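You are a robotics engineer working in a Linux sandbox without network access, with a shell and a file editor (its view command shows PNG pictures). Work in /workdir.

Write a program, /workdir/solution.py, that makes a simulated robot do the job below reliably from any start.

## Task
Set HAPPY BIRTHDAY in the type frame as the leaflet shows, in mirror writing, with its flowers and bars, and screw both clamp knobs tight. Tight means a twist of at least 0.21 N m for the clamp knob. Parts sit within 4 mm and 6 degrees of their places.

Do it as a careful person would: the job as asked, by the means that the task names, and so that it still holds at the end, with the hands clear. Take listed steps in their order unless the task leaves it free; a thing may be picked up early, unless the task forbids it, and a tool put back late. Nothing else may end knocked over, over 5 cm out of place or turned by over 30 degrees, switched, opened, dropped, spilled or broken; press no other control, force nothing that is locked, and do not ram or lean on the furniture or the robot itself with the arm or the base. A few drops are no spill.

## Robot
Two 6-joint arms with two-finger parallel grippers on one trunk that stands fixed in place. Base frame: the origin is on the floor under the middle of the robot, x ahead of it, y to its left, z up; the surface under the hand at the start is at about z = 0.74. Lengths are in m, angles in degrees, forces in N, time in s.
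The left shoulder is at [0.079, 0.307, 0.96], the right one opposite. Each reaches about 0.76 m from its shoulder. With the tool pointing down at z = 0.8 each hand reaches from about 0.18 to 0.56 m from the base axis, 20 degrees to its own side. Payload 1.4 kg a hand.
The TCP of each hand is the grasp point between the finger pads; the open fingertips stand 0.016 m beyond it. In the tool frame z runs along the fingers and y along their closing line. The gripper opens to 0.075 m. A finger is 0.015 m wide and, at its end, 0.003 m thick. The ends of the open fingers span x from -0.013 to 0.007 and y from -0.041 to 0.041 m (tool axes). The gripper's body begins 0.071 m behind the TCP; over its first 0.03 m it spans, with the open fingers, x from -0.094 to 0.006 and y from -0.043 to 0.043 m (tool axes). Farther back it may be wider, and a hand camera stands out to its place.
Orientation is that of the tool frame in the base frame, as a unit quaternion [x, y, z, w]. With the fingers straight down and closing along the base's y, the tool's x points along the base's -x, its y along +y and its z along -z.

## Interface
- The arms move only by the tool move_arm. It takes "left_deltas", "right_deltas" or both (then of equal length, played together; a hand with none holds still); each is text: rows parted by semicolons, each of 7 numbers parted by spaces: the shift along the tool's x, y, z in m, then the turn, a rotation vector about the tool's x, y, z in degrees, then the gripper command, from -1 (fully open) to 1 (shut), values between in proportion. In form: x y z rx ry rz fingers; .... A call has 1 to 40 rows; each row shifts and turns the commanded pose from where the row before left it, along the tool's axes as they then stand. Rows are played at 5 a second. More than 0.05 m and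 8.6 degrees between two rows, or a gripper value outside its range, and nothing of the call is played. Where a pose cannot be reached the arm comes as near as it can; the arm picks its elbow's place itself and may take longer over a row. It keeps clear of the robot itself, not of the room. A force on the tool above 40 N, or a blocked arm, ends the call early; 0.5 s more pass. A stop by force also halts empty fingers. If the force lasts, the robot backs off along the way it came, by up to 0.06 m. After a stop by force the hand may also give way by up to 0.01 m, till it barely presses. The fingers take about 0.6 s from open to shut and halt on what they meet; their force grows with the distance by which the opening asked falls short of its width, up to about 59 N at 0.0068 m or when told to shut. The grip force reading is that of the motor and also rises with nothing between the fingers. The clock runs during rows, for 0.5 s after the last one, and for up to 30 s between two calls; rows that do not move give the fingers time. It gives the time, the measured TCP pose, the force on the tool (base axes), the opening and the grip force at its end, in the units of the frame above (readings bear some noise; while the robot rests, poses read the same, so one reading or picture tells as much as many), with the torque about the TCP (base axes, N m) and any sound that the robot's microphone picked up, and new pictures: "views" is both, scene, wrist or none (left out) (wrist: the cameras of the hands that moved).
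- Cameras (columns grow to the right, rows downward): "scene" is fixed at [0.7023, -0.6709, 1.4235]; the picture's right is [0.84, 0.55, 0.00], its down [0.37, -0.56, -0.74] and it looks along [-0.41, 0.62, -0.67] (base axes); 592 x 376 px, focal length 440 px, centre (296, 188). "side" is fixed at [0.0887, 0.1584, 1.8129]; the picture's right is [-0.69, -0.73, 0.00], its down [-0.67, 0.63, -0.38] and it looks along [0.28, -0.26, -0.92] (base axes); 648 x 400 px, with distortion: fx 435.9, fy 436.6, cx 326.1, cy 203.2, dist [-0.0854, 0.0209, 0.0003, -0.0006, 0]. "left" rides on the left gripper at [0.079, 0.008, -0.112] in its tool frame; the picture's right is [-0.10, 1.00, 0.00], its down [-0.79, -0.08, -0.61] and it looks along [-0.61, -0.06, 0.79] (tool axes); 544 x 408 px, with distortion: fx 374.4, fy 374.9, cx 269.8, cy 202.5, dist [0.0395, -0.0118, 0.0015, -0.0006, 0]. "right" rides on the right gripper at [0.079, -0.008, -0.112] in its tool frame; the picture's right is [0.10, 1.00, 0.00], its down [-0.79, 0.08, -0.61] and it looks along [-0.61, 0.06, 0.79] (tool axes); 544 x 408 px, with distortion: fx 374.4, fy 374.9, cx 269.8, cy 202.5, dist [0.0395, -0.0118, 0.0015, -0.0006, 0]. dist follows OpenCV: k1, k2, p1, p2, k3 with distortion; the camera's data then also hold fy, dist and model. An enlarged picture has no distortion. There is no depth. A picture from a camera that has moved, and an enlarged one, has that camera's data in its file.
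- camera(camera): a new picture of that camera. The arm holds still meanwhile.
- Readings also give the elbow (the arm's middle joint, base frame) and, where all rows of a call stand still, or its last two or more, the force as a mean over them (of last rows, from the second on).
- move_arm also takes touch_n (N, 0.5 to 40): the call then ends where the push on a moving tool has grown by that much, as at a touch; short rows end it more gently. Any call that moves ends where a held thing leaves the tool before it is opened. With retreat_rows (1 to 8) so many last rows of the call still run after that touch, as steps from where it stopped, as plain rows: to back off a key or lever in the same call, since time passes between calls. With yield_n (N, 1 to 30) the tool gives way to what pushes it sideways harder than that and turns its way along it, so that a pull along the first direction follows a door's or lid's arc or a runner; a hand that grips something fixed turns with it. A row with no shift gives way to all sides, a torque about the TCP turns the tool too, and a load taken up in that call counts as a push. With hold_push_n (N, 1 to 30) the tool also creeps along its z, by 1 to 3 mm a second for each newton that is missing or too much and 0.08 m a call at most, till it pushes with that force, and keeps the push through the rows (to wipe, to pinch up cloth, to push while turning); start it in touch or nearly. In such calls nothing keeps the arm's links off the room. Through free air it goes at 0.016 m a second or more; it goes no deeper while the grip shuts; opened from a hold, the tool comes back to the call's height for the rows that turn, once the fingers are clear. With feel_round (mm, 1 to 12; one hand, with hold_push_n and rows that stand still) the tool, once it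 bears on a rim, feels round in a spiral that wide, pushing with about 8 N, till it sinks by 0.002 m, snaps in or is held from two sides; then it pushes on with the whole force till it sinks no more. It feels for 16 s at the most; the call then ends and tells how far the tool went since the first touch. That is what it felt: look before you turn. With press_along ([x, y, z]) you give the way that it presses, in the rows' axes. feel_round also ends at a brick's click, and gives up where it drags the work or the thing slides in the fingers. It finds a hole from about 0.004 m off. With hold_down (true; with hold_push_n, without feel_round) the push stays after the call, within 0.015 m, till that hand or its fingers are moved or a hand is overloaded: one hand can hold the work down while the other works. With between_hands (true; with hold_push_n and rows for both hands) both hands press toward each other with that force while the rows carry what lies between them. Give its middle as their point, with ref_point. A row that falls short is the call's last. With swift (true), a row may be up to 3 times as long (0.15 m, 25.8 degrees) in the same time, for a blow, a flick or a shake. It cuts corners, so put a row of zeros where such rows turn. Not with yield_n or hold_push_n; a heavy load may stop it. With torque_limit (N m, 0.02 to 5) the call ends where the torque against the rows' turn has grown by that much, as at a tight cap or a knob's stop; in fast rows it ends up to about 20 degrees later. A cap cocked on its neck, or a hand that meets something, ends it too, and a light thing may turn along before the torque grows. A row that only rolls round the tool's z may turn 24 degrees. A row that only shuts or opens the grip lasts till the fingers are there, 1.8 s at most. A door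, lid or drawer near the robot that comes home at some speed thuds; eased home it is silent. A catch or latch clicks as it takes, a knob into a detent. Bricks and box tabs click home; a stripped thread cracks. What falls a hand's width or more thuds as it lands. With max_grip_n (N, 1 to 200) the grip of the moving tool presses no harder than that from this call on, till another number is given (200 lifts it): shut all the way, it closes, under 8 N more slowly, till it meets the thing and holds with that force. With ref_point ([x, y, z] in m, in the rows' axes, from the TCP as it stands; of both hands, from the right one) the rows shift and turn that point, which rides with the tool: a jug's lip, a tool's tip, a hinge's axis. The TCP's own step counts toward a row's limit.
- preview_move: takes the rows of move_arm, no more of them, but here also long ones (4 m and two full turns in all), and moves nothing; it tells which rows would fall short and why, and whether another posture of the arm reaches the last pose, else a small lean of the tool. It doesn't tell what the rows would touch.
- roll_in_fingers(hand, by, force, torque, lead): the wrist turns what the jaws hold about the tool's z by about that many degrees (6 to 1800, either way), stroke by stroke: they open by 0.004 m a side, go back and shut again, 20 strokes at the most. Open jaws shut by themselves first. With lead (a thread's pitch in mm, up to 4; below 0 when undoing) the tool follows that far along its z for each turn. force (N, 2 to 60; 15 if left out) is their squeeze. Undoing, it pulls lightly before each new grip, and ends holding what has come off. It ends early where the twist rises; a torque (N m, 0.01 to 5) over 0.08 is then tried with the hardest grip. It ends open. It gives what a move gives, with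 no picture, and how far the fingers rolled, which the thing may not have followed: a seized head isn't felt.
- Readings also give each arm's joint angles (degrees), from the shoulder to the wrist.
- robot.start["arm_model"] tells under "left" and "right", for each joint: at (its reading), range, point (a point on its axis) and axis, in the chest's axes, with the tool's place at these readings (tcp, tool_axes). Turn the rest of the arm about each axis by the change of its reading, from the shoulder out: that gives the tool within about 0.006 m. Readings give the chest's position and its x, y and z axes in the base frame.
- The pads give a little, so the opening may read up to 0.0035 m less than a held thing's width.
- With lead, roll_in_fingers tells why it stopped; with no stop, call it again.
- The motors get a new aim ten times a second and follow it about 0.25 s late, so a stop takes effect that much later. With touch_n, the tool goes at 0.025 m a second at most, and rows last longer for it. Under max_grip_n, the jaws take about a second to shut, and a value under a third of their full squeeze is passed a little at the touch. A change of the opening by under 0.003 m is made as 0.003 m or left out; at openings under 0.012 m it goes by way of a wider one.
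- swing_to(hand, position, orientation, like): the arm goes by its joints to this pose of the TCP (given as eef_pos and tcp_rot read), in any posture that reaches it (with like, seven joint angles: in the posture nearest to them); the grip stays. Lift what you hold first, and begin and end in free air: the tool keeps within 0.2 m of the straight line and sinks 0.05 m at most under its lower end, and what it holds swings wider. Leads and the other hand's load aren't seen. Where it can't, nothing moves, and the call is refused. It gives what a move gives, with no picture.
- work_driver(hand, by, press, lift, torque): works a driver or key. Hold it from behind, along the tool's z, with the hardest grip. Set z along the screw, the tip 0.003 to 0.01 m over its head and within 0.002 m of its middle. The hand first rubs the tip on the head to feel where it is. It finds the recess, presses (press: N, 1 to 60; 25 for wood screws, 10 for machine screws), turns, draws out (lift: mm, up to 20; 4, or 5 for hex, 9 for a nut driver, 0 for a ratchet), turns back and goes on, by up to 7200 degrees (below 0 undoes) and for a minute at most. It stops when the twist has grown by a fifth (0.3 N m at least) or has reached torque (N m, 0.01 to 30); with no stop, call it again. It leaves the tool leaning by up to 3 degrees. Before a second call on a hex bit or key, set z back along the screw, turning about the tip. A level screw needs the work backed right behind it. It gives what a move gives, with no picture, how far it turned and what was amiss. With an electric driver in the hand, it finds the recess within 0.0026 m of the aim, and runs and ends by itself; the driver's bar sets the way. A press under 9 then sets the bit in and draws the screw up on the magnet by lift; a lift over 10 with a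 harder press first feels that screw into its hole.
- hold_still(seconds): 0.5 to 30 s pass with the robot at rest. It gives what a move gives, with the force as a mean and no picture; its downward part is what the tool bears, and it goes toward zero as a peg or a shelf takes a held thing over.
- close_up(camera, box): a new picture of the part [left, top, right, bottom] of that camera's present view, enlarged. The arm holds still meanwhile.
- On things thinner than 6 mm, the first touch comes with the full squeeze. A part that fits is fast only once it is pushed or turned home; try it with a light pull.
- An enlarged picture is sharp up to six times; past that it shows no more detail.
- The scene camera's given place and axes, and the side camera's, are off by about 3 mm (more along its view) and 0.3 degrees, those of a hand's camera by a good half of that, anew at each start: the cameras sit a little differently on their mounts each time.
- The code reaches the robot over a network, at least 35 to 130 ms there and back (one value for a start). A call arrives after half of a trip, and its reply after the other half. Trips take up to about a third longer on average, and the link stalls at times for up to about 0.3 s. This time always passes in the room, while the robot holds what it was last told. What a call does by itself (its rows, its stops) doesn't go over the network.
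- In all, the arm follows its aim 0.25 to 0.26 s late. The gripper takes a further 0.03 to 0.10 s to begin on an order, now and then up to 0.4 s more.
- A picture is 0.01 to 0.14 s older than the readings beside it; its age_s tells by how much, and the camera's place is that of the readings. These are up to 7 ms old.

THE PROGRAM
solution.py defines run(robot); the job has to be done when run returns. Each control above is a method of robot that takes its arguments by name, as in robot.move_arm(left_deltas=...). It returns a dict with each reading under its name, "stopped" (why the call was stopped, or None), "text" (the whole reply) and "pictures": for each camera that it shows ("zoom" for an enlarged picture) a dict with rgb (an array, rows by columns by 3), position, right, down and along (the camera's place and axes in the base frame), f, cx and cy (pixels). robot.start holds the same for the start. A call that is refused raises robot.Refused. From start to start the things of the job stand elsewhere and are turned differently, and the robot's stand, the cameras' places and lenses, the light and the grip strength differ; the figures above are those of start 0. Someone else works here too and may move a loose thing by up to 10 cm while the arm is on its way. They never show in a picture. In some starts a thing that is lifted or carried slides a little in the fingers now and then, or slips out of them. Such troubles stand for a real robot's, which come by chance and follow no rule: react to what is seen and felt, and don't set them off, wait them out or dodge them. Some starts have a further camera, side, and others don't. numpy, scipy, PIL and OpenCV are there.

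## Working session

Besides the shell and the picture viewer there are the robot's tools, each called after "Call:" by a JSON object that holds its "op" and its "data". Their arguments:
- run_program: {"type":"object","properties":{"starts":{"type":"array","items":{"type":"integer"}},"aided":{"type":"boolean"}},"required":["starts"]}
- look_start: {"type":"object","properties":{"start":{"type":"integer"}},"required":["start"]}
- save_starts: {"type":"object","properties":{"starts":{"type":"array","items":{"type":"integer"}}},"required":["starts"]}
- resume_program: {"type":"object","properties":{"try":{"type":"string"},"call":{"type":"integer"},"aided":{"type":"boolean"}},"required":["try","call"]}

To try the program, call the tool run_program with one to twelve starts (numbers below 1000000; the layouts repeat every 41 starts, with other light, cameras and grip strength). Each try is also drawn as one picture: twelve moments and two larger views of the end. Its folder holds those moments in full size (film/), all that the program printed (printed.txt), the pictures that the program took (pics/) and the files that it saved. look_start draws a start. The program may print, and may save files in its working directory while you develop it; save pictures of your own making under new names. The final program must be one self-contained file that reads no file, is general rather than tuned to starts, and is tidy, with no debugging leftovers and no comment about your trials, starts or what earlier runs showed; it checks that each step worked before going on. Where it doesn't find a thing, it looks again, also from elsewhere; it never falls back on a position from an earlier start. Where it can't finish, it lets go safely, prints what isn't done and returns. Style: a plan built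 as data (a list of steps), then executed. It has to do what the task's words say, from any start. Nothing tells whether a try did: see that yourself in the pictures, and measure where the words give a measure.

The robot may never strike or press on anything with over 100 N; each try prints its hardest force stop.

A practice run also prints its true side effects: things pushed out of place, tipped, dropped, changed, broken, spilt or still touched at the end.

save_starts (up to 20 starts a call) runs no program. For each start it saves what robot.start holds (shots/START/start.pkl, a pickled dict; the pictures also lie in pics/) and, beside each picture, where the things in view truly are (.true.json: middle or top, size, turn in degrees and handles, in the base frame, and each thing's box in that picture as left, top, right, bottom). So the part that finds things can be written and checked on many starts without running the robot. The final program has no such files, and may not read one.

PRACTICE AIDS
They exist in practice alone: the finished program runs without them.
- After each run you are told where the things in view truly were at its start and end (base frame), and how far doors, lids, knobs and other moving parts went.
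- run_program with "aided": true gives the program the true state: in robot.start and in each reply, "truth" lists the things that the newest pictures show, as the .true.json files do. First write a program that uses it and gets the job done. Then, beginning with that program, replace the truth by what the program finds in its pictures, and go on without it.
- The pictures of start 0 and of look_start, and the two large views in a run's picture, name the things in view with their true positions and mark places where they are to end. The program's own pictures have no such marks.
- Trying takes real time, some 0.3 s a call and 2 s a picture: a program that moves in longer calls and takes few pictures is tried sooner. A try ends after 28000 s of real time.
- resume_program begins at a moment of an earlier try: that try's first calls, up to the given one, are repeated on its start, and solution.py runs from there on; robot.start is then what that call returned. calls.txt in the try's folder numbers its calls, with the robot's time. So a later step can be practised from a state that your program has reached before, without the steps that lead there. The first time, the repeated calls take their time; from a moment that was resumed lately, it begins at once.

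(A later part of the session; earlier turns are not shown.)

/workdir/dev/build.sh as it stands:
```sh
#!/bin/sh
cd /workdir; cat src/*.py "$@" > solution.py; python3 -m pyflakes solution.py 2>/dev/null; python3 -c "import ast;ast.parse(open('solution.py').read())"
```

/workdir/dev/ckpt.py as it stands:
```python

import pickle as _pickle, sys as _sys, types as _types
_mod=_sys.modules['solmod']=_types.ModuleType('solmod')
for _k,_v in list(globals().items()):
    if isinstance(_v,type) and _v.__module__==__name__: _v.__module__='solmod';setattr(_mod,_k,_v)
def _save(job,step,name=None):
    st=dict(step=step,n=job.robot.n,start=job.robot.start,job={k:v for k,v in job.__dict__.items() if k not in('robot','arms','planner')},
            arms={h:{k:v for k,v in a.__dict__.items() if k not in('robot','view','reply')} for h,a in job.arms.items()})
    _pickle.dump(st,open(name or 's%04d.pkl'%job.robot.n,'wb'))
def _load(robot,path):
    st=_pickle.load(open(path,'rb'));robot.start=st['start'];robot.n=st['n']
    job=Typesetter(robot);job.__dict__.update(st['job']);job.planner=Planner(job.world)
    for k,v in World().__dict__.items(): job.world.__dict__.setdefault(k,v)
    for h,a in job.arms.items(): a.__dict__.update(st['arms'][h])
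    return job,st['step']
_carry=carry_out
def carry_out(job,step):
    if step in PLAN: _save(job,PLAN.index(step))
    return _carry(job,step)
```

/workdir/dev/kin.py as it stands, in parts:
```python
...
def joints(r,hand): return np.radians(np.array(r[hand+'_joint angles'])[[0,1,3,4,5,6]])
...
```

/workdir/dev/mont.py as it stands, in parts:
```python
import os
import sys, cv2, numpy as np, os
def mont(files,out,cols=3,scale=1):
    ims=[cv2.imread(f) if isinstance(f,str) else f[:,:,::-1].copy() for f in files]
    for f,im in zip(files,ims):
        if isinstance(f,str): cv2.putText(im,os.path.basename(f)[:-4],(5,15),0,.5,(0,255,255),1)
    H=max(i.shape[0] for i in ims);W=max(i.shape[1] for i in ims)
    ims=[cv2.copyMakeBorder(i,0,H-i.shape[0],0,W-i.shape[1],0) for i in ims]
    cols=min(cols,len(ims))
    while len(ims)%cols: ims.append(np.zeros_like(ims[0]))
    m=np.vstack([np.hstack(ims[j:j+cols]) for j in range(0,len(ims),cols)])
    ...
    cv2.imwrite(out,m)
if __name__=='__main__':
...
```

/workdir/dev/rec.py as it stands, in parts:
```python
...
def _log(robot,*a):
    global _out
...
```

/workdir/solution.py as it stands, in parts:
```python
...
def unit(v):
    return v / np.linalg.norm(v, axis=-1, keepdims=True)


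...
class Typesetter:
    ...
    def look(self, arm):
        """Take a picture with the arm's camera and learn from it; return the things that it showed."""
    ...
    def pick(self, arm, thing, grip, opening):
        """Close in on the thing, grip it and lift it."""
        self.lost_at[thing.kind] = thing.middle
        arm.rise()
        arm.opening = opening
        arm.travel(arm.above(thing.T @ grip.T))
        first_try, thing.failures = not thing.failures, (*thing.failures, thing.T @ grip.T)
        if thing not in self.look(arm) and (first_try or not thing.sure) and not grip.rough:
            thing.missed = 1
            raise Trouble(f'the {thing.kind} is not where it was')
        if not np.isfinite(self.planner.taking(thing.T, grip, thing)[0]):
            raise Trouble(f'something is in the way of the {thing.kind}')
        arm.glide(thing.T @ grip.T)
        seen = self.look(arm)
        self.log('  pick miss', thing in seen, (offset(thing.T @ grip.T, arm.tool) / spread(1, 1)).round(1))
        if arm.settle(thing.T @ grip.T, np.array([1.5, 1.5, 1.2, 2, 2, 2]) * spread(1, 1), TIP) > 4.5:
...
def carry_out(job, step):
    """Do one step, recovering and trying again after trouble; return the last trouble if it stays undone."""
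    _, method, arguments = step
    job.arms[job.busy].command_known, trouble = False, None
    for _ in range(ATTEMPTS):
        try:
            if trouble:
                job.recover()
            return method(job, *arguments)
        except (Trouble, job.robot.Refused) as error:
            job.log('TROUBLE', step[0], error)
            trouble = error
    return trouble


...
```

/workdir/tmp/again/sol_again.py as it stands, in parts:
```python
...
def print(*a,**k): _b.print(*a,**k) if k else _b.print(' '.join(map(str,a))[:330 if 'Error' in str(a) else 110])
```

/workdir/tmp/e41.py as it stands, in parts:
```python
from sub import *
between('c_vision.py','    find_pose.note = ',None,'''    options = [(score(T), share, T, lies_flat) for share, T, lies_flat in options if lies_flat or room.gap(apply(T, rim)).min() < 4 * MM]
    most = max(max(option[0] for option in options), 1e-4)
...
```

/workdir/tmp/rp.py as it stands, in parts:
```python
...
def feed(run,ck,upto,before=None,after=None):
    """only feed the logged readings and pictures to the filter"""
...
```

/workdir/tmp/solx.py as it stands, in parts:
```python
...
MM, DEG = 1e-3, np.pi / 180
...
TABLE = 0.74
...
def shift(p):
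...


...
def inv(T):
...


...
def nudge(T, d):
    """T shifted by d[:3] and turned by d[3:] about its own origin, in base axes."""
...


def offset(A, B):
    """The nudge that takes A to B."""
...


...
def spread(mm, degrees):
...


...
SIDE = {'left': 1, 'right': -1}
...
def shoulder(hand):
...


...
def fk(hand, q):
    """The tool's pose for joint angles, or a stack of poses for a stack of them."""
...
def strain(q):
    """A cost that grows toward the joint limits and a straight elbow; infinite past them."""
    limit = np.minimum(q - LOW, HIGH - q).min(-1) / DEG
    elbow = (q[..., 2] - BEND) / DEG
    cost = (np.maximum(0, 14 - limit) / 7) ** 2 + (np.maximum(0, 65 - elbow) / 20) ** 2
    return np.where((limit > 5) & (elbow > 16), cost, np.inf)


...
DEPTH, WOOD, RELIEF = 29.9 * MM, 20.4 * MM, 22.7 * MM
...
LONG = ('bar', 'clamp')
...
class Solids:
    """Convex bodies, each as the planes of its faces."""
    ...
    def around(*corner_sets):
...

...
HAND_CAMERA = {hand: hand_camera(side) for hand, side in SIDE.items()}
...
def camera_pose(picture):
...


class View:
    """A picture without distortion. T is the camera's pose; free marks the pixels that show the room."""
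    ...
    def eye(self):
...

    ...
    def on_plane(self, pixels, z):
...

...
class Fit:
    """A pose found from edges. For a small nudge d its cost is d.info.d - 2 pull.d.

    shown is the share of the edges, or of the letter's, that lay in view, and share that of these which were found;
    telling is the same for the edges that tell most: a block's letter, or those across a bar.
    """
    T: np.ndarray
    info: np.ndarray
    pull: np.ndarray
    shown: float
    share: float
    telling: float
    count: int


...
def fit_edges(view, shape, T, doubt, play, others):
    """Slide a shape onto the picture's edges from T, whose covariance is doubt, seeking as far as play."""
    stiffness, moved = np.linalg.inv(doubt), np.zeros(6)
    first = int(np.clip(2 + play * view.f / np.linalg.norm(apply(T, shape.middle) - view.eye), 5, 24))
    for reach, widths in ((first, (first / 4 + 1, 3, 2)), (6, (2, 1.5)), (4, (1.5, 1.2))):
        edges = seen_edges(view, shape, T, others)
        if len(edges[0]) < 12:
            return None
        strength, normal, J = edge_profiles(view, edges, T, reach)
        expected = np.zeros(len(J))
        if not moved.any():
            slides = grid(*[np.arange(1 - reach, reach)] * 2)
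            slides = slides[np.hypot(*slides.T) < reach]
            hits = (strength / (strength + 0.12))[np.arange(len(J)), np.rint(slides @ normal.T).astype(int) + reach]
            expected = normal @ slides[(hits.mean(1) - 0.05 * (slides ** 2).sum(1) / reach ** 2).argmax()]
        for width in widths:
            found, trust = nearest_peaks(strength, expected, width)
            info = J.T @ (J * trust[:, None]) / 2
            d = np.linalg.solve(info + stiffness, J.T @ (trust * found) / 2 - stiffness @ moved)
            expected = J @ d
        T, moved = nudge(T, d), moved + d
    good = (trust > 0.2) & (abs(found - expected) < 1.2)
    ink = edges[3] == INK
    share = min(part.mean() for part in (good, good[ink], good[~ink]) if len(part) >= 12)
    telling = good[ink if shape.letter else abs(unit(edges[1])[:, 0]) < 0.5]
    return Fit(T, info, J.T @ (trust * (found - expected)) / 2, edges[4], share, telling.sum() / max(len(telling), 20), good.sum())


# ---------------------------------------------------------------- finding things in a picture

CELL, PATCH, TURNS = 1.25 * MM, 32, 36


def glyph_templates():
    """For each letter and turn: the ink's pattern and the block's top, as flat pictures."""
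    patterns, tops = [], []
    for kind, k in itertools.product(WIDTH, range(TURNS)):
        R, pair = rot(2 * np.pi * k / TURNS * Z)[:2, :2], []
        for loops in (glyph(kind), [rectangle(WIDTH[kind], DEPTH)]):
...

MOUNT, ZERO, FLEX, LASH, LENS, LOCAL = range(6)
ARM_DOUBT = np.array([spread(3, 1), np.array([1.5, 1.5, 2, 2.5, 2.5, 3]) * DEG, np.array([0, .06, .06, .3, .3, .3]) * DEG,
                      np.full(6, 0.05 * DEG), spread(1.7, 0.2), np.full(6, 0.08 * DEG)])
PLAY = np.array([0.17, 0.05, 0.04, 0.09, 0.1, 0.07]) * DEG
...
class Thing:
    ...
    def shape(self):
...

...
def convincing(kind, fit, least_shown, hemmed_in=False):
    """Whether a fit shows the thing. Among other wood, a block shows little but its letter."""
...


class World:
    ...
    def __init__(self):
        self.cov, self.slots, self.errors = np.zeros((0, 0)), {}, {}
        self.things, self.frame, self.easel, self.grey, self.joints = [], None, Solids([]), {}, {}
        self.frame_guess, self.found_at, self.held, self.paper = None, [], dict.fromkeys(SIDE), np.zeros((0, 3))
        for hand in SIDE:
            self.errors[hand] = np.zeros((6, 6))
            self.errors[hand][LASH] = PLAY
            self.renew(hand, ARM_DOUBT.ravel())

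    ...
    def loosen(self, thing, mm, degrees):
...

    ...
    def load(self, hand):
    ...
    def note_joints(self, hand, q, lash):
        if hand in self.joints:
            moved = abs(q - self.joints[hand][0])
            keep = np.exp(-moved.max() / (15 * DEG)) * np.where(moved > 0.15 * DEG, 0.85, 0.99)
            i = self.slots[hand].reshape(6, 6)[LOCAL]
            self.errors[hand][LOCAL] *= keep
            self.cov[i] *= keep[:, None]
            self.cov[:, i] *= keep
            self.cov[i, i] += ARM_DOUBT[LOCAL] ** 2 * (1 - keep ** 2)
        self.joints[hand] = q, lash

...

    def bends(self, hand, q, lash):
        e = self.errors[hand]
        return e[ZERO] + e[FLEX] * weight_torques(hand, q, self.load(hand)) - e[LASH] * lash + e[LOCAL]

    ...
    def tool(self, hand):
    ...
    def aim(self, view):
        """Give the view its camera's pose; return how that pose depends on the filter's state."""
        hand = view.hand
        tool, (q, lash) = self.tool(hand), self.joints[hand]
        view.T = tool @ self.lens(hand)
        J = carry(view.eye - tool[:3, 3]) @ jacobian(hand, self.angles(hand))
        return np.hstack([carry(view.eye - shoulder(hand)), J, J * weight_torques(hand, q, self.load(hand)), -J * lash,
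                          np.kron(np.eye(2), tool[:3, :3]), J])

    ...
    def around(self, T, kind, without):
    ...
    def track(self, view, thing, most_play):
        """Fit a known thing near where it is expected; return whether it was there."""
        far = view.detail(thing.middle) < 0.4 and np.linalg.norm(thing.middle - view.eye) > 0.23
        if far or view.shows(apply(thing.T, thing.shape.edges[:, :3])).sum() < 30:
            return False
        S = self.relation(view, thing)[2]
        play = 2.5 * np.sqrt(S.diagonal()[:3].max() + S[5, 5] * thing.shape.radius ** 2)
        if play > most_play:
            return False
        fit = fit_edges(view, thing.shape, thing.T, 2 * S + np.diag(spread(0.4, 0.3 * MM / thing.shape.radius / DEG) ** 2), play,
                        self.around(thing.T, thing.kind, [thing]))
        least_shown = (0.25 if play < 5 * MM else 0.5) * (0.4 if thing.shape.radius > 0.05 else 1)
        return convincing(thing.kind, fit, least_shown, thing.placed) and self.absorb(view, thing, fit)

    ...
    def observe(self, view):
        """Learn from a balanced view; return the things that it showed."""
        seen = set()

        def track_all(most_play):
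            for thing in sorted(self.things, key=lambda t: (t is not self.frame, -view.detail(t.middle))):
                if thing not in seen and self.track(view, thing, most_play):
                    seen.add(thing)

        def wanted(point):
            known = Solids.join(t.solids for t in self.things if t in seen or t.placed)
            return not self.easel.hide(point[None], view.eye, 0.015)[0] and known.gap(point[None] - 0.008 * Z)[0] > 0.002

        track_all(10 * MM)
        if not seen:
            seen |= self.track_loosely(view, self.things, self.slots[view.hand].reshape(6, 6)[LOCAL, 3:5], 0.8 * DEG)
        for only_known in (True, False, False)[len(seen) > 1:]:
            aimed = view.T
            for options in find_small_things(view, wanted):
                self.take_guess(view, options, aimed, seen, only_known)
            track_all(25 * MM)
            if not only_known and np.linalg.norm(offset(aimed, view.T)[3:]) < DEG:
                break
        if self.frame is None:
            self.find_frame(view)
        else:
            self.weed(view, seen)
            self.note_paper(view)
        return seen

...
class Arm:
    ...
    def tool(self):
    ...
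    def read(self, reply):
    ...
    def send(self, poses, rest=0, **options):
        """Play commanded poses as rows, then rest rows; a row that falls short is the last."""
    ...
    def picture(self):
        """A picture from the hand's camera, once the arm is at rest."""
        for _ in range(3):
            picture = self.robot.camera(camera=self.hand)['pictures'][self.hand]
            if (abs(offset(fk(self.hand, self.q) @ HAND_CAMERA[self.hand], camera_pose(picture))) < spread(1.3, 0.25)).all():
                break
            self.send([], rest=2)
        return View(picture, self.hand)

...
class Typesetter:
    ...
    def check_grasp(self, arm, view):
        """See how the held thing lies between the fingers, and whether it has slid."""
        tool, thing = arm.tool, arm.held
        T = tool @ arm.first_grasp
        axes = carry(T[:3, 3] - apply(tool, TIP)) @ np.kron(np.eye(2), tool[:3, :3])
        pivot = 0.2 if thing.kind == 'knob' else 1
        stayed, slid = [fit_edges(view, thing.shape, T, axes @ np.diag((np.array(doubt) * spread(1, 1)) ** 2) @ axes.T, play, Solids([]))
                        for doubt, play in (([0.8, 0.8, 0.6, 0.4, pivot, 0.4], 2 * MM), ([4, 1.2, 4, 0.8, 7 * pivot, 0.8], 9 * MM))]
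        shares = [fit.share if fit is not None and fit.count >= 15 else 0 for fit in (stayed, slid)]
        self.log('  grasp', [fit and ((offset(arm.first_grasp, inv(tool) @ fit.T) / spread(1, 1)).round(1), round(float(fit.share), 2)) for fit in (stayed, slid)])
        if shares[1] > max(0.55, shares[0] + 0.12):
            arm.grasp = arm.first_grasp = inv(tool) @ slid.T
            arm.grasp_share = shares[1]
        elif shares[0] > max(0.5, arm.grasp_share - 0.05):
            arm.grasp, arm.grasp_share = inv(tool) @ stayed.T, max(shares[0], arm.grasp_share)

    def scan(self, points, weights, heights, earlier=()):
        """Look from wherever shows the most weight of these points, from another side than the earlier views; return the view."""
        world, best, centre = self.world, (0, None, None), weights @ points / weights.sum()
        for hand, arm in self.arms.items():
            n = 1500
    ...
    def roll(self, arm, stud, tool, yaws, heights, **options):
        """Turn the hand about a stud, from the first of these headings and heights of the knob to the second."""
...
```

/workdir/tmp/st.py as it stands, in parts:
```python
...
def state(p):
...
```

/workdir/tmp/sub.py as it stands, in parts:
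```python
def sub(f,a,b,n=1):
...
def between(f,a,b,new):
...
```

```bash
cd /workdir; cat runs/039_start18/out.txt | cut -c1-260
```

```text
  48   105 left z 0.894 9 q [  -0.1   25.9   94.4   44.4   89.8 -108.5] cam [-0.   0.1  0.2  0.  -0.1  0. ] dq [-0.  -0.   0.  -0.1 -0.   0. ]
  51   108 left z 0.895 7 q [  -0.1   37.7   76.    50.4   89.8 -108.4] cam [-0.4  1.  -0.3 -0.1 -0.   0.1] dq [-0.1 -0.   0.1 -0.1 -0.1  0. ]
  54   110 left z 0.893 6 q [  -0.1   46.7   61.1   56.4   89.8 -108.4] cam [-0.4  1.4 -0.2 -0.2 -0.1  0.1] dq [-0.2 -0.1  0.1 -0.1 -0.2 -0. ]
  57   113 left z 0.896 5 q [  -0.1   54.    47.2   62.8   89.8 -108.4] cam [-0.8  2.7  0.  -0.3 -0.1  0.2] dq [-0.3 -0.2  0.3 -0.2 -0.4 -0. ]
  60   115 left z 0.895 5 q [  -0.1   59.    38.    66.9   89.8 -108.4] cam [-0.7  2.5  0.1 -0.3 -0.1  0.2] dq [-0.3 -0.2  0.4 -0.2 -0.3 -0. ]
  63   118 left z 0.896 4 q [  -0.1   62.    32.    69.9   89.8 -108.4] cam [-1.2  2.8 -0.8 -0.4 -0.1  0.1] dq [-0.3 -0.6  1.1 -0.7 -0.5 -0.1]
  66   120 left z 0.896 4 q [  -0.1   64.4   27.3   72.1   89.8 -108.3] cam [-0.7  1.7 -0.9 -0.2  0.1  0. ] dq [-0.2 -0.3  0.7 -0.3 -0.2 -0.1]
  69   122 left z 0.897 4 q [  -0.1   65.1   25.7   73.    89.8 -108.3] cam [-0.8  1.3 -0.9 -0.1  0.1  0. ] dq [-0.2 -0.3  0.8 -0.3 -0.1 -0.1]
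  72   125 left z 0.869 4 q [  -0.1   65.5   30.6   71.    89.8 -108.3] cam [-0.6  1.3 -2.8 -0.2  0.2  0. ] dq [-0.2 -0.2  0.9 -0.5 -0.2 -0.1]
  75   127 left z 0.876 5 q [  -0.1   57.1   45.1   64.2   89.8 -108.3] cam [-0.3  1.2 -0.3 -0.1 -0.1  0. ] dq [-0.1 -0.2  0.4 -0.3 -0.1 -0.1]
  84   144 right z 0.892 2 q [   0.2   25.6   95.    44.1   89.6 -108.5] cam [-0.3  0.  -0.2  0.  -0.  -0.1] dq [-0.  -0.   0.1 -0.1 -0.   0.1]
  87   147 right z 0.893 2 q [   0.2   37.8   76.    50.6   89.6 -108.5] cam [ 0.3 -0.6 -0.3  0.2  0.3  0.1] dq [-0.1  0.1 -0.3  0.4 -0.2 -0.2]
  90   149 right z 0.892 1 q [   0.2   46.6   61.1   56.4   89.6 -108.5] cam [-0.2  2.6  0.1 -0.5  0.3  0.2] dq [0.3 0.  0.  0.2 0.5 0. ]
  93   151 right z 0.895 2 q [   0.2   54.1   46.9   63.1   89.6 -108.5] cam [-0.2  0.4  0.9 -0.   0.2  0.2] dq [ 0.  -0.1 -0.   0.3 -0.  -0.2]
  96   154 right z 0.892 3 q [   0.2   59.3   37.8   67.    89.6 -108.5] cam [-0.6 -0.4 -0.   0.1  0.4  0.1] dq [-0.  -0.  -0.   0.4 -0.1 -0.1]
  99   156 right z 0.895 3 q [   0.2   61.9   32.2   69.9   89.6 -108.5] cam [-0.8 -0.2 -1.3  0.1  0.6  0.1] dq [-0.  -0.   0.2  0.4 -0.1 -0.1]
 102   158 right z 0.895 3 q [   0.2   64.6   26.9   72.5   89.6 -108.5] cam [-1.   0.6 -1.4 -0.1  0.6  0.2] dq [ 0.1 -0.1  0.4  0.4  0.  -0.1]
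 105   160 right z 0.896 3 q [   0.2   65.5   25.    73.4   89.6 -108.5] cam [-1.1  1.1 -1.7 -0.1  0.7  0.3] dq [ 0.1 -0.2  0.5  0.4  0.1 -0.1]
 108   163 right z 0.871 3 q [   0.2   65.3   30.    71.4   89.6 -108.5] cam [-0.5 -0.3 -2.9  0.1  0.5  0.2] dq [-0.   0.1  0.3  0.2 -0.1 -0.1]
 111   165 right z 0.876 2 q [   0.2   56.8   45.3   64.2   89.6 -108.5] cam [ 0.1  0.2 -0.3 -0.   0.2  0.3] dq [ 0.  -0.   0.1  0.1 -0.  -0.2]
```

```bash
cd /workdir; ls runs/038_start12/pics | tail -24 | tr '\n' ' '; sed -n 1,3p runs/031_start12/out.txt | cut -c1-250; python dev/mont.py 3 1 $(ls runs/038_start12/pics/*left.png | tail -9)
```

```text
305_left.json 305_left.png 308_left.json 308_left.png 311_left.json 311_left.png 315_left.json 315_left.png 318_left.json 318_left.png 321_left.json 321_left.png 324_left.json 324_left.png 327_left.json 327_left.png 330_left.json 330_left.png 332_left.json 332_left.png 335_left.json 335_left.png 338_left.json 338_left.png    0     0 == find the type frame
  10    18 frame [0.429 0.048 0.74 ] easel [(np.float64(0.7125974608378238), array([0.64 , 0.011]), np.float64(0.04363323129985823))]
  10    18 == find the parts
```

View /workdir/tmp/a.png

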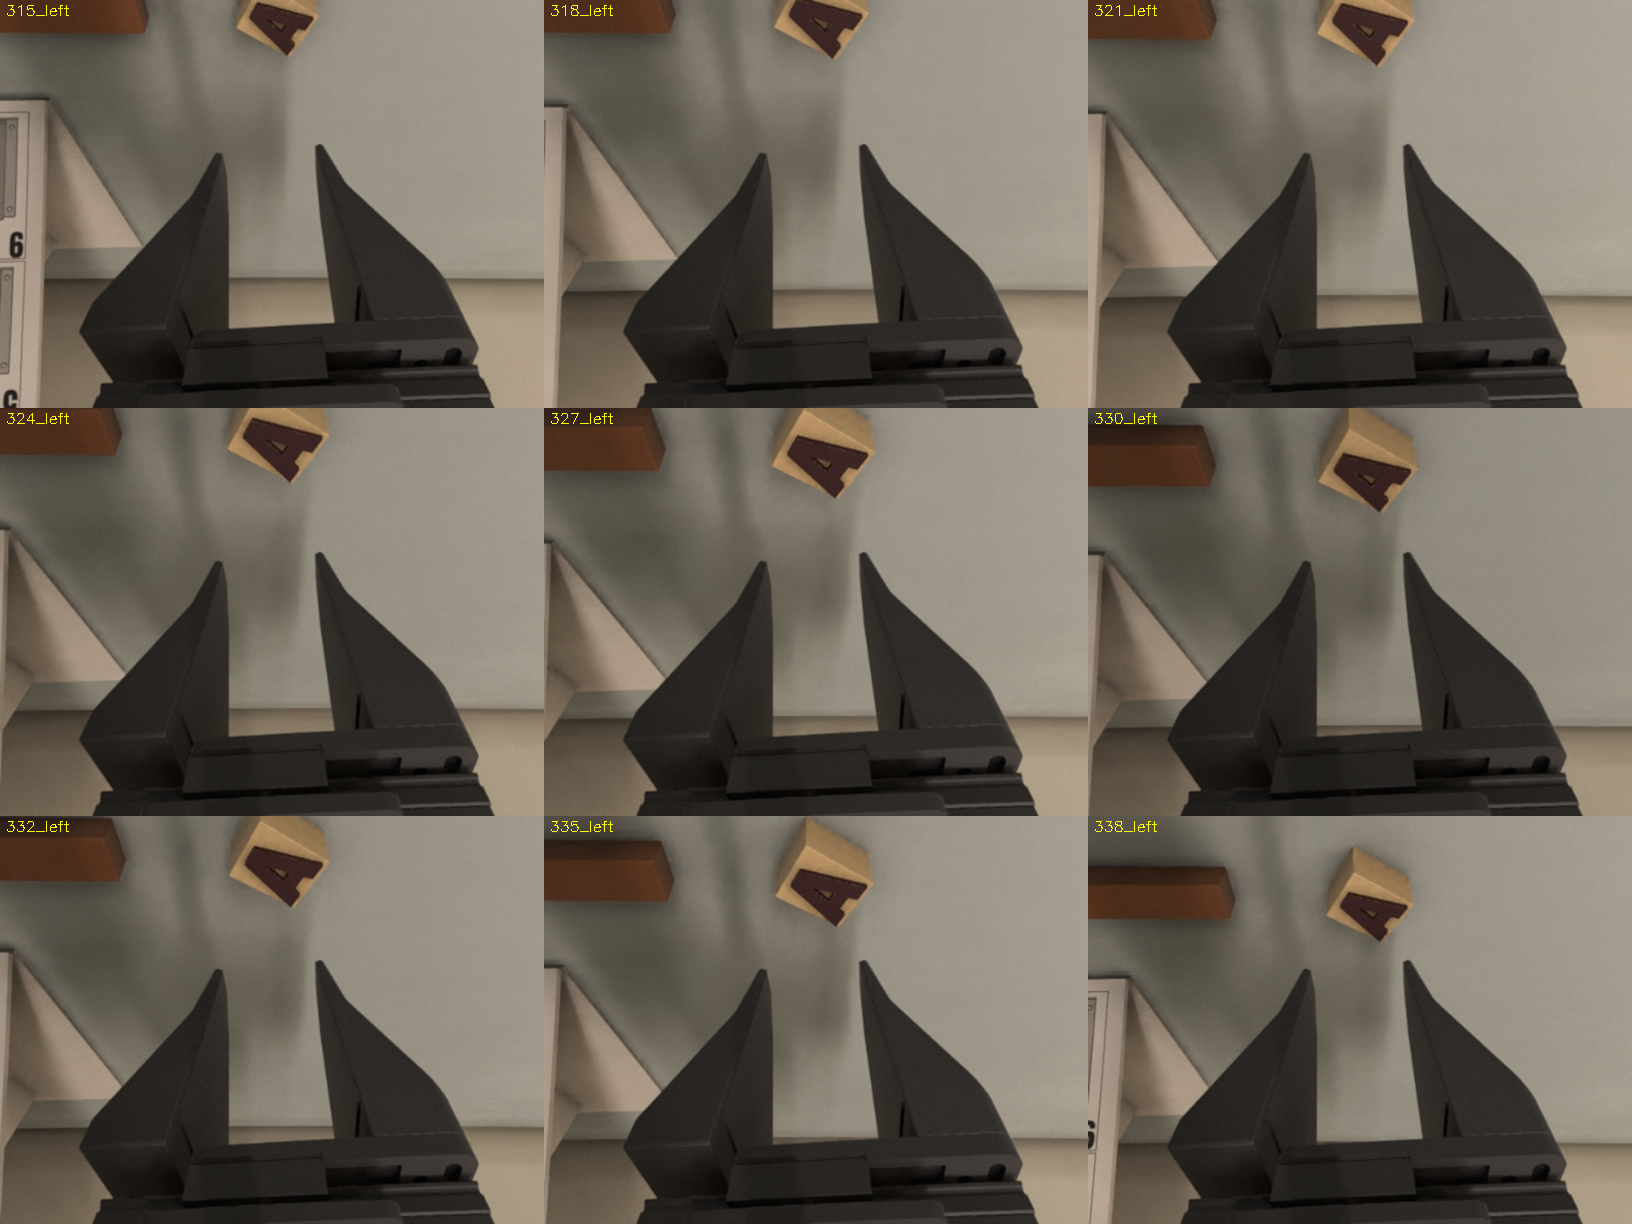

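```bash
cd /workdir/tmp; cat st.py; cat > q4.py <<'EOF'
from st import *
import pickle, glob, json
from PIL import Image
job = state('/workdir/runs/031_start12/s0247.pkl')
w = job.world
np.set_printoptions(precision=2, suppress=True, linewidth=200)
for h in SIDE: print(h, (w.errors[h][ZERO] / DEG), w.errors[h][FLEX] / DEG, w.errors[h][MOUNT] / spread(1, 1))
j2 = state('/workdir/runs/031_start18/s0036.pkl')
for h in SIDE: print(h, (j2.world.errors[h][ZERO] / DEG), j2.world.errors[h][FLEX] / DEG)
f = open('/workdir/runs/038_start12/log.pkl', 'rb'); calls = []
while True:
    try: calls.append(pickle.load(f))
    except EOFError: break
pics = sorted(glob.glob('/workdir/runs/038_start12/pics/*left.png'))
cams = [k for k, c in enumerate(calls) if k and c[0] == 'camera']
pics = pics[-len(cams):]
arm = job.arms['left']; n = 0
for k, c in enumerate(calls[1:], 1):
    if 'left_joint angles' in c[2] and c[0] != 'camera': arm.read(c[2]); last = c[2]
    if c[0] == 'camera':
        p = dict(c[2]['pictures']['left']); p['rgb'] = np.array(Image.open(pics[n]).convert('RGB')); n += 1
        v = View(p, 'left'); w.aim(v)
        if arm.q[2] > 60 * DEG: continue
        out = []
        for u in (270, 520):
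            col = v.rgb[250:335, u - 6:u + 6].astype(float).mean((1, 2)); r = 250 + np.argmin(col[:-1] - 0.5 * np.roll(col, 4)[:-1] - 0.5 * np.roll(col, -4)[:-1])
            out.append(v.on_plane(np.array([[u, r]], float), TABLE)[0, :2] * 1000)
        ink = (v.rgb[:150, 200:350].astype(int).sum(2) < 190); yy, xx = np.nonzero(ink[:135]); k2 = yy.argmax()
        print(pics[n - 1][-12:], arm.q / DEG, 'edge', out, 'A tip', v.on_plane(np.array([[200 + xx[k2], yy[k2]]], float), TABLE + RELIEF)[0, :2] * 1000, 'eye', v.eye * 1000, (offset(fk('left', np.array(last['left_joint angles'])[[0,1,3,4,5,6]] * DEG) @ HAND_CAMERA['left'], camera_pose(p)) / spread(1, 1)))
EOF
python q4.py
```

```text
import sys,os,time,pickle,shutil
sys.path.insert(0,'/workdir/tmp')
src=''.join(open(f).read() for f in sorted(__import__('glob').glob('/workdir/src/*.py'))+['/workdir/dev/rec.py','/workdir/dev/ckpt.py'])
open('/workdir/tmp/solx.py','w').write(src)
from solx import *
import solx
class R:
    class Refused(Exception): pass
def state(p):
    job,k=solx._load(R(),p);return job
left [ 0.06  0.93 -0.26 -3.99 -1.6   1.03] [0.   0.03 0.01 0.34 0.52 0.03] [-2.85  0.05  0.4   0.13 -1.34  0.04]
right [ 0.61  1.07 -0.46 -0.94 -1.9  -0.42] [ 0.   -0.01  0.06  0.31 -0.01  0.  ] [ 1.16 -0.9  -1.12 -0.57 -1.18 -2.06]
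left [ 0.18  0.36  0.34  1.05 -0.25  2.49] [0.   0.05 0.02 0.37 0.09 0.02]
right [-0.55  0.3   0.19  1.11 -0.84  1.29] [ 0.    0.    0.   -0.   -0.   -0.01]
315_left.png [-5.14 60.6  44.59 60.79 91.21  0.5 ] edge [array([1136.84,  355.89]), array([928.97, 674.3 ])] A tip [592.26 353.38] eye [480.91 340.87 926.51] [-0.17  0.6   0.14  0.02 -0.    0.03]
318_left.png [-5.14 67.82 35.12 62.91 91.21  0.5 ] edge [array([1084.8 ,  355.79]), array([935.49, 663.05])] A tip [595.15 354.17] eye [495.71 342.21 906.2 ] [-0.13  0.47 -0.43  0.    0.08 -0.01]
321_left.png [-5.14 70.7  30.7  64.71 91.21  0.5 ] edge [array([1091.77,  356.  ]), array([935.61, 658.67])] A tip [597.17 353.7 ] eye [499.47 342.54 900.86] [-0.36  0.63  0.3   0.02  0.02  0.02]
324_left.png [-5.13 73.91 26.19 65.68 91.21  0.5 ] edge [array([1076.89,  356.02]), array([941.53, 656.67])] A tip [601.3  354.17] eye [504.53 342.97 892.04] [ 0.17  0.59 -0.01  0.03 -0.02 -0.  ]
327_left.png [-5.14 75.9  23.67 66.45 91.21  0.5 ] edge [array([1050.11,  355.51]), array([950.65, 658.43])] A tip [605.69 355.03] eye [506.27 343.13 886.08] [-0.17  0.66 -0.07  0.02 -0.05 -0.01]
330_left.png [-5.13 71.48 32.47 63.27 91.21  0.4 ] edge [array([999.73, 353.11]), array([947.87, 658.26])] A tip [601.47 354.56] eye [497.97 342.62 887.71] [ 0.93  0.68  1.13  0.03 -0.42  0.05]
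332_left.png [-5.16 71.48 31.97 63.27 91.22  0.39] edge [array([1019.82,  354.  ]), array([938.97, 654.45])] A tip [598.57 354.74] eye [499.13 342.87 889.03] [ 0.01  0.76  0.33  0.01 -0.07  0.06]
335_left.png [-5.15 69.38 37.07 61.37 91.21  0.4 ] edge [array([973.66, 352.42]), array([938.81, 654.25])] A tip [596.68 354.19] eye [492.93 342.32 886.74] [ 0.01  0.63  0.24  0.02 -0.05  0.06]
338_left.png [-5.11 63.58 46.31 59.33 91.2   0.4 ] edge [array([954.  , 350.69]), array([937.36, 662.32])] A tip [594.59 354.38] eye [477.45 340.95 898.17] [-0.54  0.48  0.21  0.01  0.03  0.03]
```

```bash
cd /workdir; cat tmp/rp.py dev/ckpt.py dev/full.py tmp/sub.py dev/t.sh dev/s.sh; grep -n "bar" runs/031_start10/out.txt | cut -c1-200 | head -40
```

```text
import sys,os,pickle,glob
sys.path.insert(0,'/workdir/tmp');sys.path.insert(0,'/workdir/dev')
from st import *
import solx,again
def rp(run,ck,upto,patch=None,pics=False):
    """replay from checkpoint ck to call upto with the present sources"""
    d='/workdir/runs/'+run;fake=again.Fake(d,upto)
    def skip(r):
        for name in r.get('pictures',{}): fake.files.remove(next(f for f in fake.files if f.endswith('_'+name+'.png')))
    for _ in range(ck):
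        n,k,r=pickle.load(fake.f);skip(r)
    fake.k=ck
    os.makedirs('/workdir/tmp/again',exist_ok=True);os.chdir('/workdir/tmp/again')
    rec=solx._Rec(fake);job,k=solx._load(rec,d+'/s%04d.pkl'%ck)
    if not pics: solx.Typesetter.look=solx._look
    if patch: patch(job)
    try:
        for step in PLAN[k:]:
            if solx._carry(job,step): break
    except again.End as e: print('replay:',e)
    os.chdir('/workdir');return job
def feed(run,ck,upto,before=None,after=None):
    """only feed the logged readings and pictures to the filter"""
    d='/workdir/runs/'+run;fake=again.Fake(d,upto)
    for _ in range(ck):
        n,k,r=pickle.load(fake.f)
        for name in r.get('pictures',{}): fake.files.remove(next(f for f in fake.files if f.endswith('_'+name+'.png')))
    os.makedirs('/workdir/tmp/again',exist_ok=True);os.chdir('/workdir/tmp/again')
    job,k=solx._load(R(),d+'/s%04d.pkl'%ck)
    solx.Arm.picture=lambda s:View(s.robot.camera(s.hand)["pictures"][s.hand],s.hand)
    if before: before(job)
    for n in range(ck+1,upto+1):
        name,kw,r=pickle.load(fake.f);r=fake.fat(r) if 'refused' not in r else r;job.robot.n=n
        if name=='camera' and kw['camera'] in SIDE:
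            job.robot.camera=lambda camera:r;print('call',n);seen=job.look(job.arms[kw['camera']])
            if after: after(job,n,job.arms[kw['camera']],seen)
        elif name!='camera' and 'refused' not in r:
            job.arms[next((k[:-7] for k in kw if k.endswith('_deltas')),kw.get('hand'))].read(r)
    os.chdir('/workdir');return job

import pickle as _pickle, sys as _sys, types as _types
_mod=_sys.modules['solmod']=_types.ModuleType('solmod')
for _k,_v in list(globals().items()):
    if isinstance(_v,type) and _v.__module__==__name__: _v.__module__='solmod';setattr(_mod,_k,_v)
def _save(job,step,name=None):
    st=dict(step=step,n=job.robot.n,start=job.robot.start,job={k:v for k,v in job.__dict__.items() if k not in('robot','arms','planner')},
            arms={h:{k:v for k,v in a.__dict__.items() if k not in('robot','view','reply')} for h,a in job.arms.items()})
    _pickle.dump(st,open(name or 's%04d.pkl'%job.robot.n,'wb'))
def _load(robot,path):
    st=_pickle.load(open(path,'rb'));robot.start=st['start'];robot.n=st['n']
    job=Typesetter(robot);job.__dict__.update(st['job']);job.planner=Planner(job.world)
    for k,v in World().__dict__.items(): job.world.__dict__.setdefault(k,v)
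    for h,a in job.arms.items(): a.__dict__.update(st['arms'][h])
    return job,st['step']
_carry=carry_out
def carry_out(job,step):
    if step in PLAN: _save(job,PLAN.index(step))
    return _carry(job,step)

_run=run
def run(robot):
    t0=_time.time();rec=_Rec(robot)
    try: _run(rec)
    except Exception: _log(rec,_tb.format_exc());print(_tb.format_exc()[-300:])
    print('%.0f s'%(_time.time()-t0))
import builtins as _b
def print(*a,**k): _b.print(*a,**k) if k else _b.print(' '.join(map(str,a))[:330 if 'Error' in str(a) else 110])
def sub(f,a,b,n=1):
    f='/workdir/src/'+f.removesuffix('.py')+'.py';s=open(f).read();assert s.count(a)>=1,(f,a);assert n==0 or s.count(a)==1,('many',f,a);open(f,'w').write(s.replace(a,b))
def between(f,a,b,new):
    f='/workdir/src/'+f.removesuffix('.py')+'.py';s=open(f).read();i=s.index(a);j=s.index(b,i) if b else len(s);open(f,'w').write(s[:i]+new+s[j:])
#!/bin/sh
# troubles of all starts of a run
for d in /workdir/runs/$1_*; do echo "# $(basename $d) $(tail -1 $d/out.txt | cut -c1-11)"; grep -E "TROUBLE|proof|STOPPED|REFUSED|Error" $d/out.txt | sed 's/np.float64//g; s/TROUBLE //' | cut -c1-${W:-130} | head -${N:-12}; done
#!/bin/sh
# compact log: s.sh run [from] [to]
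awk -v a=${2:-0} -v b=${3:-99999} '$1>=a && $1<=b' runs/$1/out.txt | grep -vE "${X:-pick (miss|set)|put (miss|set)|  grasp|  width|bar seats}" | sed 's/np.float64//g; s/  */ /g' | cut -c1-${W:-170}
4:  21    49 scan {'H': 1, 'A': 2, 'P': 1, 'Y': 1, 'B': 1, 'R': 1, 'D': 1, 'bar': 2, 'clamp': 1, 'knob': 1} 101
5:  25    58 scan {'H': 1, 'A': 1, 'P': 1, 'Y': 1, 'R': 1, 'D': 1, 'bar': 2, 'clamp': 1, 'knob': 1} 101
6:  27    62 scan {'H': 1, 'A': 1, 'P': 1, 'Y': 1, 'R': 1, 'D': 1, 'bar': 2, 'clamp': 1, 'knob': 1} 95
7:  29    66 scan {'H': 1, 'P': 1, 'R': 1, 'D': 1, 'bar': 2, 'clamp': 1, 'knob': 1} 79
8:  32    80 scan {'H': 1, 'P': 1, 'R': 1, 'D': 1, 'bar': 2, 'knob': 1} 59
9:  35    94 scan {'H': 1, 'P': 1, 'R': 1, 'D': 1, 'bar': 1, 'knob': 1} 31
10:  37    97 scan {'H': 1, 'P': 1, 'D': 1, 'bar': 1, 'knob': 1} 21
32:  89   216 bring in bar [0.628 0.221] (np.float64(4.6), 'left', array([ 0.19 , -0.098, -0.977]), 0.7) None
37:  97   229 lay down bar 3.8 [ 0.425 -0.075] [-0.  0.  1.] [-0.  0.  1.]
44: 107   243 bring in bar [0.786 0.286] (np.float64(9.3), 'left', array([ 0.697, -0.32 , -0.642]), 3.8) None
49: 118   260 lay down bar 2.5 [0.45 0.15] [0. 0. 1.] [0.21 0.   0.98]
56: 129   276 == lay spacing bar 1
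57: 129   276 bar seats [np.float64(17.28457340009464), np.float64(15.161444233145339), np.float64(16.93604070178308), np.float64(19.02162028600346)]
58: 129   276 move bar right cost 12.2 direct [ 0.425 -0.074] [-49.519   0.     19.899] [ 0.643  0.    -0.766] 0.036000000000000004
70: 153   311 TROUBLE lay spacing bar 1 the bar does not get to its place
71: 157   315 lay down bar 0.9 [ 0.425 -0.075] [-0.  0.  1.] [-0.  0.  1.]
78: 167   329 bar seats [np.float64(21.691436991905277), np.float64(19.78910614724723), np.float64(21.095865417872403), np.float64(22.50067389358034)]
79: 167   329 move bar right cost 15.8 direct [ 0.425 -0.078] [-49.519   0.     19.899] [ 0.643  0.    -0.766] 0.036000000000000004
91: 187   354 TROUBLE lay spacing bar 1 the bar does not get to its place
92: 191   359 lay down bar 0.9 [ 0.425 -0.075] [-0.  0.  1.] [-0.  0.  1.]
99: 201   373 bar seats [np.float64(26.679914945524075), np.float64(24.774888895913712), np.float64(22.0685226954149), np.float64(23.173577260157053)]
100: 201   373 move bar right cost 15.4 direct [ 0.424 -0.075] [-47.134   0.     21.356] [ 0.5    0.    -0.866] 0.036000000000000004
112: 222   400 TROUBLE lay spacing bar 1 the bar does not get to its place
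113: 226   404 lay down bar 0.9 [ 0.425 -0.075] [-0. -0.  1.] [-0. -0.  1.]
120: 235   417 bar seats [np.float64(30.263632639992974), np.float64(28.347941005461074), np.float64(22.108549732650378), np.float64(23.195058319600193)]
121: 235   417 move bar right cost 20.1 direct [ 0.425 -0.075] [-47.134   0.     21.356] [ 0.5    0.    -0.866] 0.036000000000000004
133: 256   443 TROUBLE lay spacing bar 1 the bar does not get to its place
134: 260   448 lay down bar 1.1 [ 0.575 -0.3  ] [-0. -0.  1.] [-0. -0.  1.]
141: 269   460 bar seats [np.float64(33.5969127309314), np.float64(31.68944517058454), np.float64(22.10790557280397), np.float64(23.202354871275595)]
142: 269   460 move bar right cost 24.9 direct [ 0.567 -0.305] [-47.134   0.     21.356] [ 0.5    0.    -0.866] 0.036000000000000004
277: 478   788 == lay spacing bar 2
278: 478   788 bar seats [np.float64(2.0860955639860665), np.float64(4.931380049287868), np.float64(7.779931653274961), np.float64(10.604574095157924), np.float64(13.450659812567423), np.float64(16.31
279: 478   788 move bar left cost 3.8 direct [0.445 0.152] [29.519 -0.    19.899] [-0.643  0.    -0.766] 0.036000000000000004
479: 778  1265 == lay the clamp bar
485: 788  1285 TROUBLE lay the clamp bar the clamp slipped from the fingers
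493: 821  1343 TROUBLE lay the clamp bar the hand does not get to the clamp
502: 855  1406 TROUBLE lay the clamp bar the hand does not get to the clamp
510: 889  1464 TROUBLE lay the clamp bar the hand does not get to the clamp
518: 921  1520 TROUBLE lay the clamp bar the hand does not get to the clamp
529: 955  1588 TROUBLE lay the clamp bar the hand does not get to the clamp
```

```bash
cd /workdir/tmp; cat > e45.py <<'EOF'
from sub import *
sub('d_world', '''MOUNT, ZERO, FLEX, LASH, LENS, LOCAL = range(6)
''', '''# An arm's errors, six numbers each. LOCAL and STRETCH change as it moves; STRETCH counts only with the elbow nearly straight.
MOUNT, ZERO, FLEX, LASH, LENS, LOCAL, STRETCH = range(7)
''')
sub('d_world', '''np.full(6, 0.08 * DEG)])''', '''np.full(6, 0.08 * DEG), np.array([7, 7, 2, 0, 0, 0]) * MM])''')
sub('d_world', "np.zeros((6, 6))", "np.zeros_like(ARM_DOUBT)")
between('d_world', "            i = self.slots[hand].reshape(6, 6)[LOCAL]", "    def bends(", '''            for part in (LOCAL, STRETCH):
                i = self.slots[hand].reshape(-1, 6)[part]
                self.errors[hand][part] *= keep
                self.cov[i] *= keep[:, None]
                self.cov[:, i] *= keep
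                self.cov[i, i] += ARM_DOUBT[part] ** 2 * (1 - keep ** 2)
        self.joints[hand] = q, lash

    def stretch(self, hand):
        return np.clip((50 - self.joints[hand][0][2] / DEG) / 26, 0, 1.1) ** 2

    def mount(self, hand):
        e = self.errors[hand]
        return nudge(shift(shoulder(hand)), e[MOUNT] + self.stretch(hand) * e[STRETCH]) @ shift(-shoulder(hand))

''')
sub('d_world', "np.kron(np.eye(2), tool[:3, :3]), J])", "np.kron(np.eye(2), tool[:3, :3]), J, self.stretch(hand) * np.eye(6)])")
sub('d_world', "reshape(6, 6)[LOCAL, 3:5]", "reshape(-1, 6)[LOCAL, 3:5]")
sub('e_arm', '''        for _ in range(3):
            picture =''', '''        if self.world.stretch(self.hand) > 0.2:
            self.send([], rest=3)
        for _ in range(3):
            picture =''')
sub('a_geo', "(np.maximum(0, 65 - elbow) / 20) ** 2", "(np.maximum(0, 65 - elbow) / 20) ** 2 + (np.maximum(0, 24 - elbow) / 4) ** 2")

sub('c_vision', '''    telling is the same for the edges that tell most: a block's letter, or those across a bar.
''', '''    telling is the same for the edges that tell most: a block's letter, or those across a bar; amiss is the share of those not found.
''')
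sub('c_vision', '''    telling: float
''', '''    telling: float
    amiss: float
''')
sub('c_vision', '''    return Fit(T, info, J.T @ (trust * (found - expected)) / 2, edges[4], share, telling.sum() / max(len(telling), 20), good.sum())
''', '''    return Fit(T, info, J.T @ (trust * (found - expected)) / 2, edges[4], share, telling.sum() / max(len(telling), 20),
               1 - telling.mean() if len(telling) >= 4 else np.nan, good.sum())


def seek_ends(view, shape, fit, doubt, others, farthest):
    """Where the fit of a long thing misses the ends that are in view: a better one farther along its length, if there is one."""
    if fit is None or not fit.amiss > 0.6 or fit.share < 0.4:
        return None
    along = np.r_[3 * MM * fit.T[:3, 0], 0, 0, 0]
    fits = [fit_edges(view, shape, fit.T @ shift(x * X), doubt + np.outer(along, along), 3 * MM, others)
            for x in np.arange(-farthest, farthest + MM, 6 * MM)]
    return max((f for f in fits if f is not None and f.amiss < 0.35 and f.share > fit.share), key=lambda f: f.count, default=None)
''')
sub('d_world', '''        fit = fit_edges(view, thing.shape, thing.T, 2 * S + np.diag(spread(0.4, 0.3 * MM / thing.shape.radius / DEG) ** 2), play,
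                        self.around(thing.T, thing.kind, [thing]))
        least_shown = (0.25 if play < 5 * MM else 0.5) * (0.4 if thing.shape.radius > 0.05 else 1)
''', '''        doubt = 2 * S + np.diag(spread(0.4, 0.3 * MM / thing.shape.radius / DEG) ** 2)
        others = self.around(thing.T, thing.kind, [thing])
        fit = fit_edges(view, thing.shape, thing.T, doubt, play, others)
        least_shown = (0.25 if play < 5 * MM else 0.5) * (0.4 if thing.shape.radius > 0.05 else 1)
        slid = seek_ends(view, thing.shape, fit, doubt, others, 48 * MM) if thing.kind in LONG and not thing.placed else None
        if convincing(thing.kind, slid, least_shown):
            print('ENDS', thing.kind, (inv(thing.T) @ slid.T)[:3, 3].round(4), fit.share, slid.share, fit.amiss, slid.amiss, fit.count, slid.count)
            fit, thing.T = slid, thing.T @ shift((inv(thing.T) @ slid.T)[0, 3] * X)
            self.loosen(thing, 2, 0)
''')
sub('g_job', '''            arm.grasp, arm.grasp_share = inv(tool) @ stayed.T, max(shares[0], arm.grasp_share)
''', '''            arm.grasp, arm.grasp_share = inv(tool) @ stayed.T, max(shares[0], arm.grasp_share)
        along = seek_ends(view, thing.shape, stayed, doubts[0], Solids([]), 24 * MM) if thing.kind == 'bar' else None
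        if along is not None and along.share > max(0.65, *shares):
            print('HELD ENDS', (inv(T) @ along.T)[:3, 3].round(4), shares, along.share, stayed.amiss, along.amiss, stayed.count, along.count)
            arm.grasp = arm.first_grasp = inv(tool) @ along.T
''')
sub('g_job', '''        stayed, slid = [fit_edges(view, thing.shape, T, axes @ np.diag((np.array(doubt) * spread(1, 1)) ** 2) @ axes.T, play, Solids([]))
                        for doubt, play in (([0.8, 0.8, 0.6, 0.4, pivot, 0.4], 2 * MM), ([4, 1.2, 4, 0.8, 7 * pivot, 0.8], 9 * MM))]
''', '''        doubts = [axes @ np.diag((d * spread(1, 1)) ** 2) @ axes.T for d in ([0.8, 0.8, 0.6, 0.4, pivot, 0.4], [4, 1.2, 4, 0.8, 7 * pivot, 0.8])]
        stayed, slid = [fit_edges(view, thing.shape, T, doubt, play, Solids([])) for doubt, play in zip(doubts, (2 * MM, 9 * MM))]
''')
EOF
python e45.py; cd ..; python - <<'EOF'
s=open('dev/ckpt.py').read()
s=s.replace("    for h,a in job.arms.items(): a.__dict__.update(st['arms'][h])\n","""    for h,a in job.arms.items(): a.__dict__.update(st['arms'][h])
    w=job.world
    if len(w.errors['left'])==6:
        for at in (72,36): w.cov=np.insert(np.insert(w.cov,[at]*6,0,0),[at]*6,0,1)
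        w.slots={k:(np.arange(42)+42*(i[0]>0) if k in SIDE else i+12) for k,i in w.slots.items()}
        for h in SIDE:
            w.errors[h]=np.vstack([w.errors[h],np.zeros(6)]);i=w.slots[h][36:];w.cov[i,i]=ARM_DOUBT[STRETCH]**2
""")
open('dev/ckpt.py','w').write(s)
EOF
cd tmp; cat > q5.py <<'EOF'
from rp import *
def after(job, n, arm, seen):
    print('   ', len(seen), [(t.kind, t in seen, t.T[:2, 3].round(4)) for t in job.world.things if t.kind == 'bar'], round(arm.q[2] / DEG), (job.world.stretch(arm.hand) * job.world.errors[arm.hand][STRETCH][:3] / MM).round(1))
import sys
feed(sys.argv[1], int(sys.argv[2]), int(sys.argv[3]), None, after)
EOF
python q5.py 031_start10 129 137; python q5.py 031_start12 247 262
```

```text
call 134
ENDS bar [-0.039 -0.001 -0.002] 0.6813186813186813 0.9850746268656716 0.7272727272727273 0.0 62 66
    3 [('bar', True, array([ 0.404, -0.112])), ('bar', False, array([0.447, 0.151]))] 130 [0. 0. 0.]
call 136
    3 [('bar', True, array([ 0.403, -0.113])), ('bar', False, array([0.447, 0.151]))] 132 [0. 0. 0.]
call 252
    0 [('bar', False, array([0.578, 0.206])), ('bar', False, array([0.493, 0.044]))] 29 [0. 0. 0.]
call 257
    2 [('bar', False, array([0.578, 0.206])), ('bar', False, array([0.493, 0.044]))] 72 [0. 0. 0.]
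call 259
    11 [('bar', True, array([0.578, 0.206])), ('bar', True, array([0.493, 0.044]))] 62 [0. 0. 0.]
call 261
    2 [('bar', True, array([0.578, 0.206])), ('bar', False, array([0.493, 0.044]))] 32 [-5.1  0.2 -0.1]
```

```bash
cd /workdir/tmp; cat > e46.py <<'EOF'
from sub import *
sub('a_geo', "return v / np.linalg.norm(v, axis=-1, keepdims=True)", "return v / np.maximum(np.linalg.norm(v, axis=-1, keepdims=True), 1e-15)")
sub('g_job', '''        if thing not in self.look(arm) and (first_try''', '''        if thing not in (self.look(arm) or self.look(arm)) and (first_try''')
sub('g_job', '''        except (Trouble, job.robot.Refused) as error:
            job.log('TROUBLE', step[0], error)
''', '''        except Exception as error:
            job.log('TROUBLE', step[0], error, '' if isinstance(error, Trouble) else _tb.format_exc())
''')
sub('d_world', "            print('ENDS'", "            _log(None, 'ENDS'")
sub('g_job', "            print('HELD ENDS'", "            self.log('HELD ENDS'")
EOF
python e46.py; cd ..; sed -i 's/TROUBLE|proof|STOPPED/TROUBLE|ENDS|proof|STOPPED/' dev/t.sh; sh dev/build.sh dev/rec.py dev/ckpt.py dev/full.py; python -c "import ast;ast.parse(open('solution.py').read())"; nproc; df -h /workdir | tail -1
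```

```text
2
/dev/vda        252G  9.4G   72G  12% /
```

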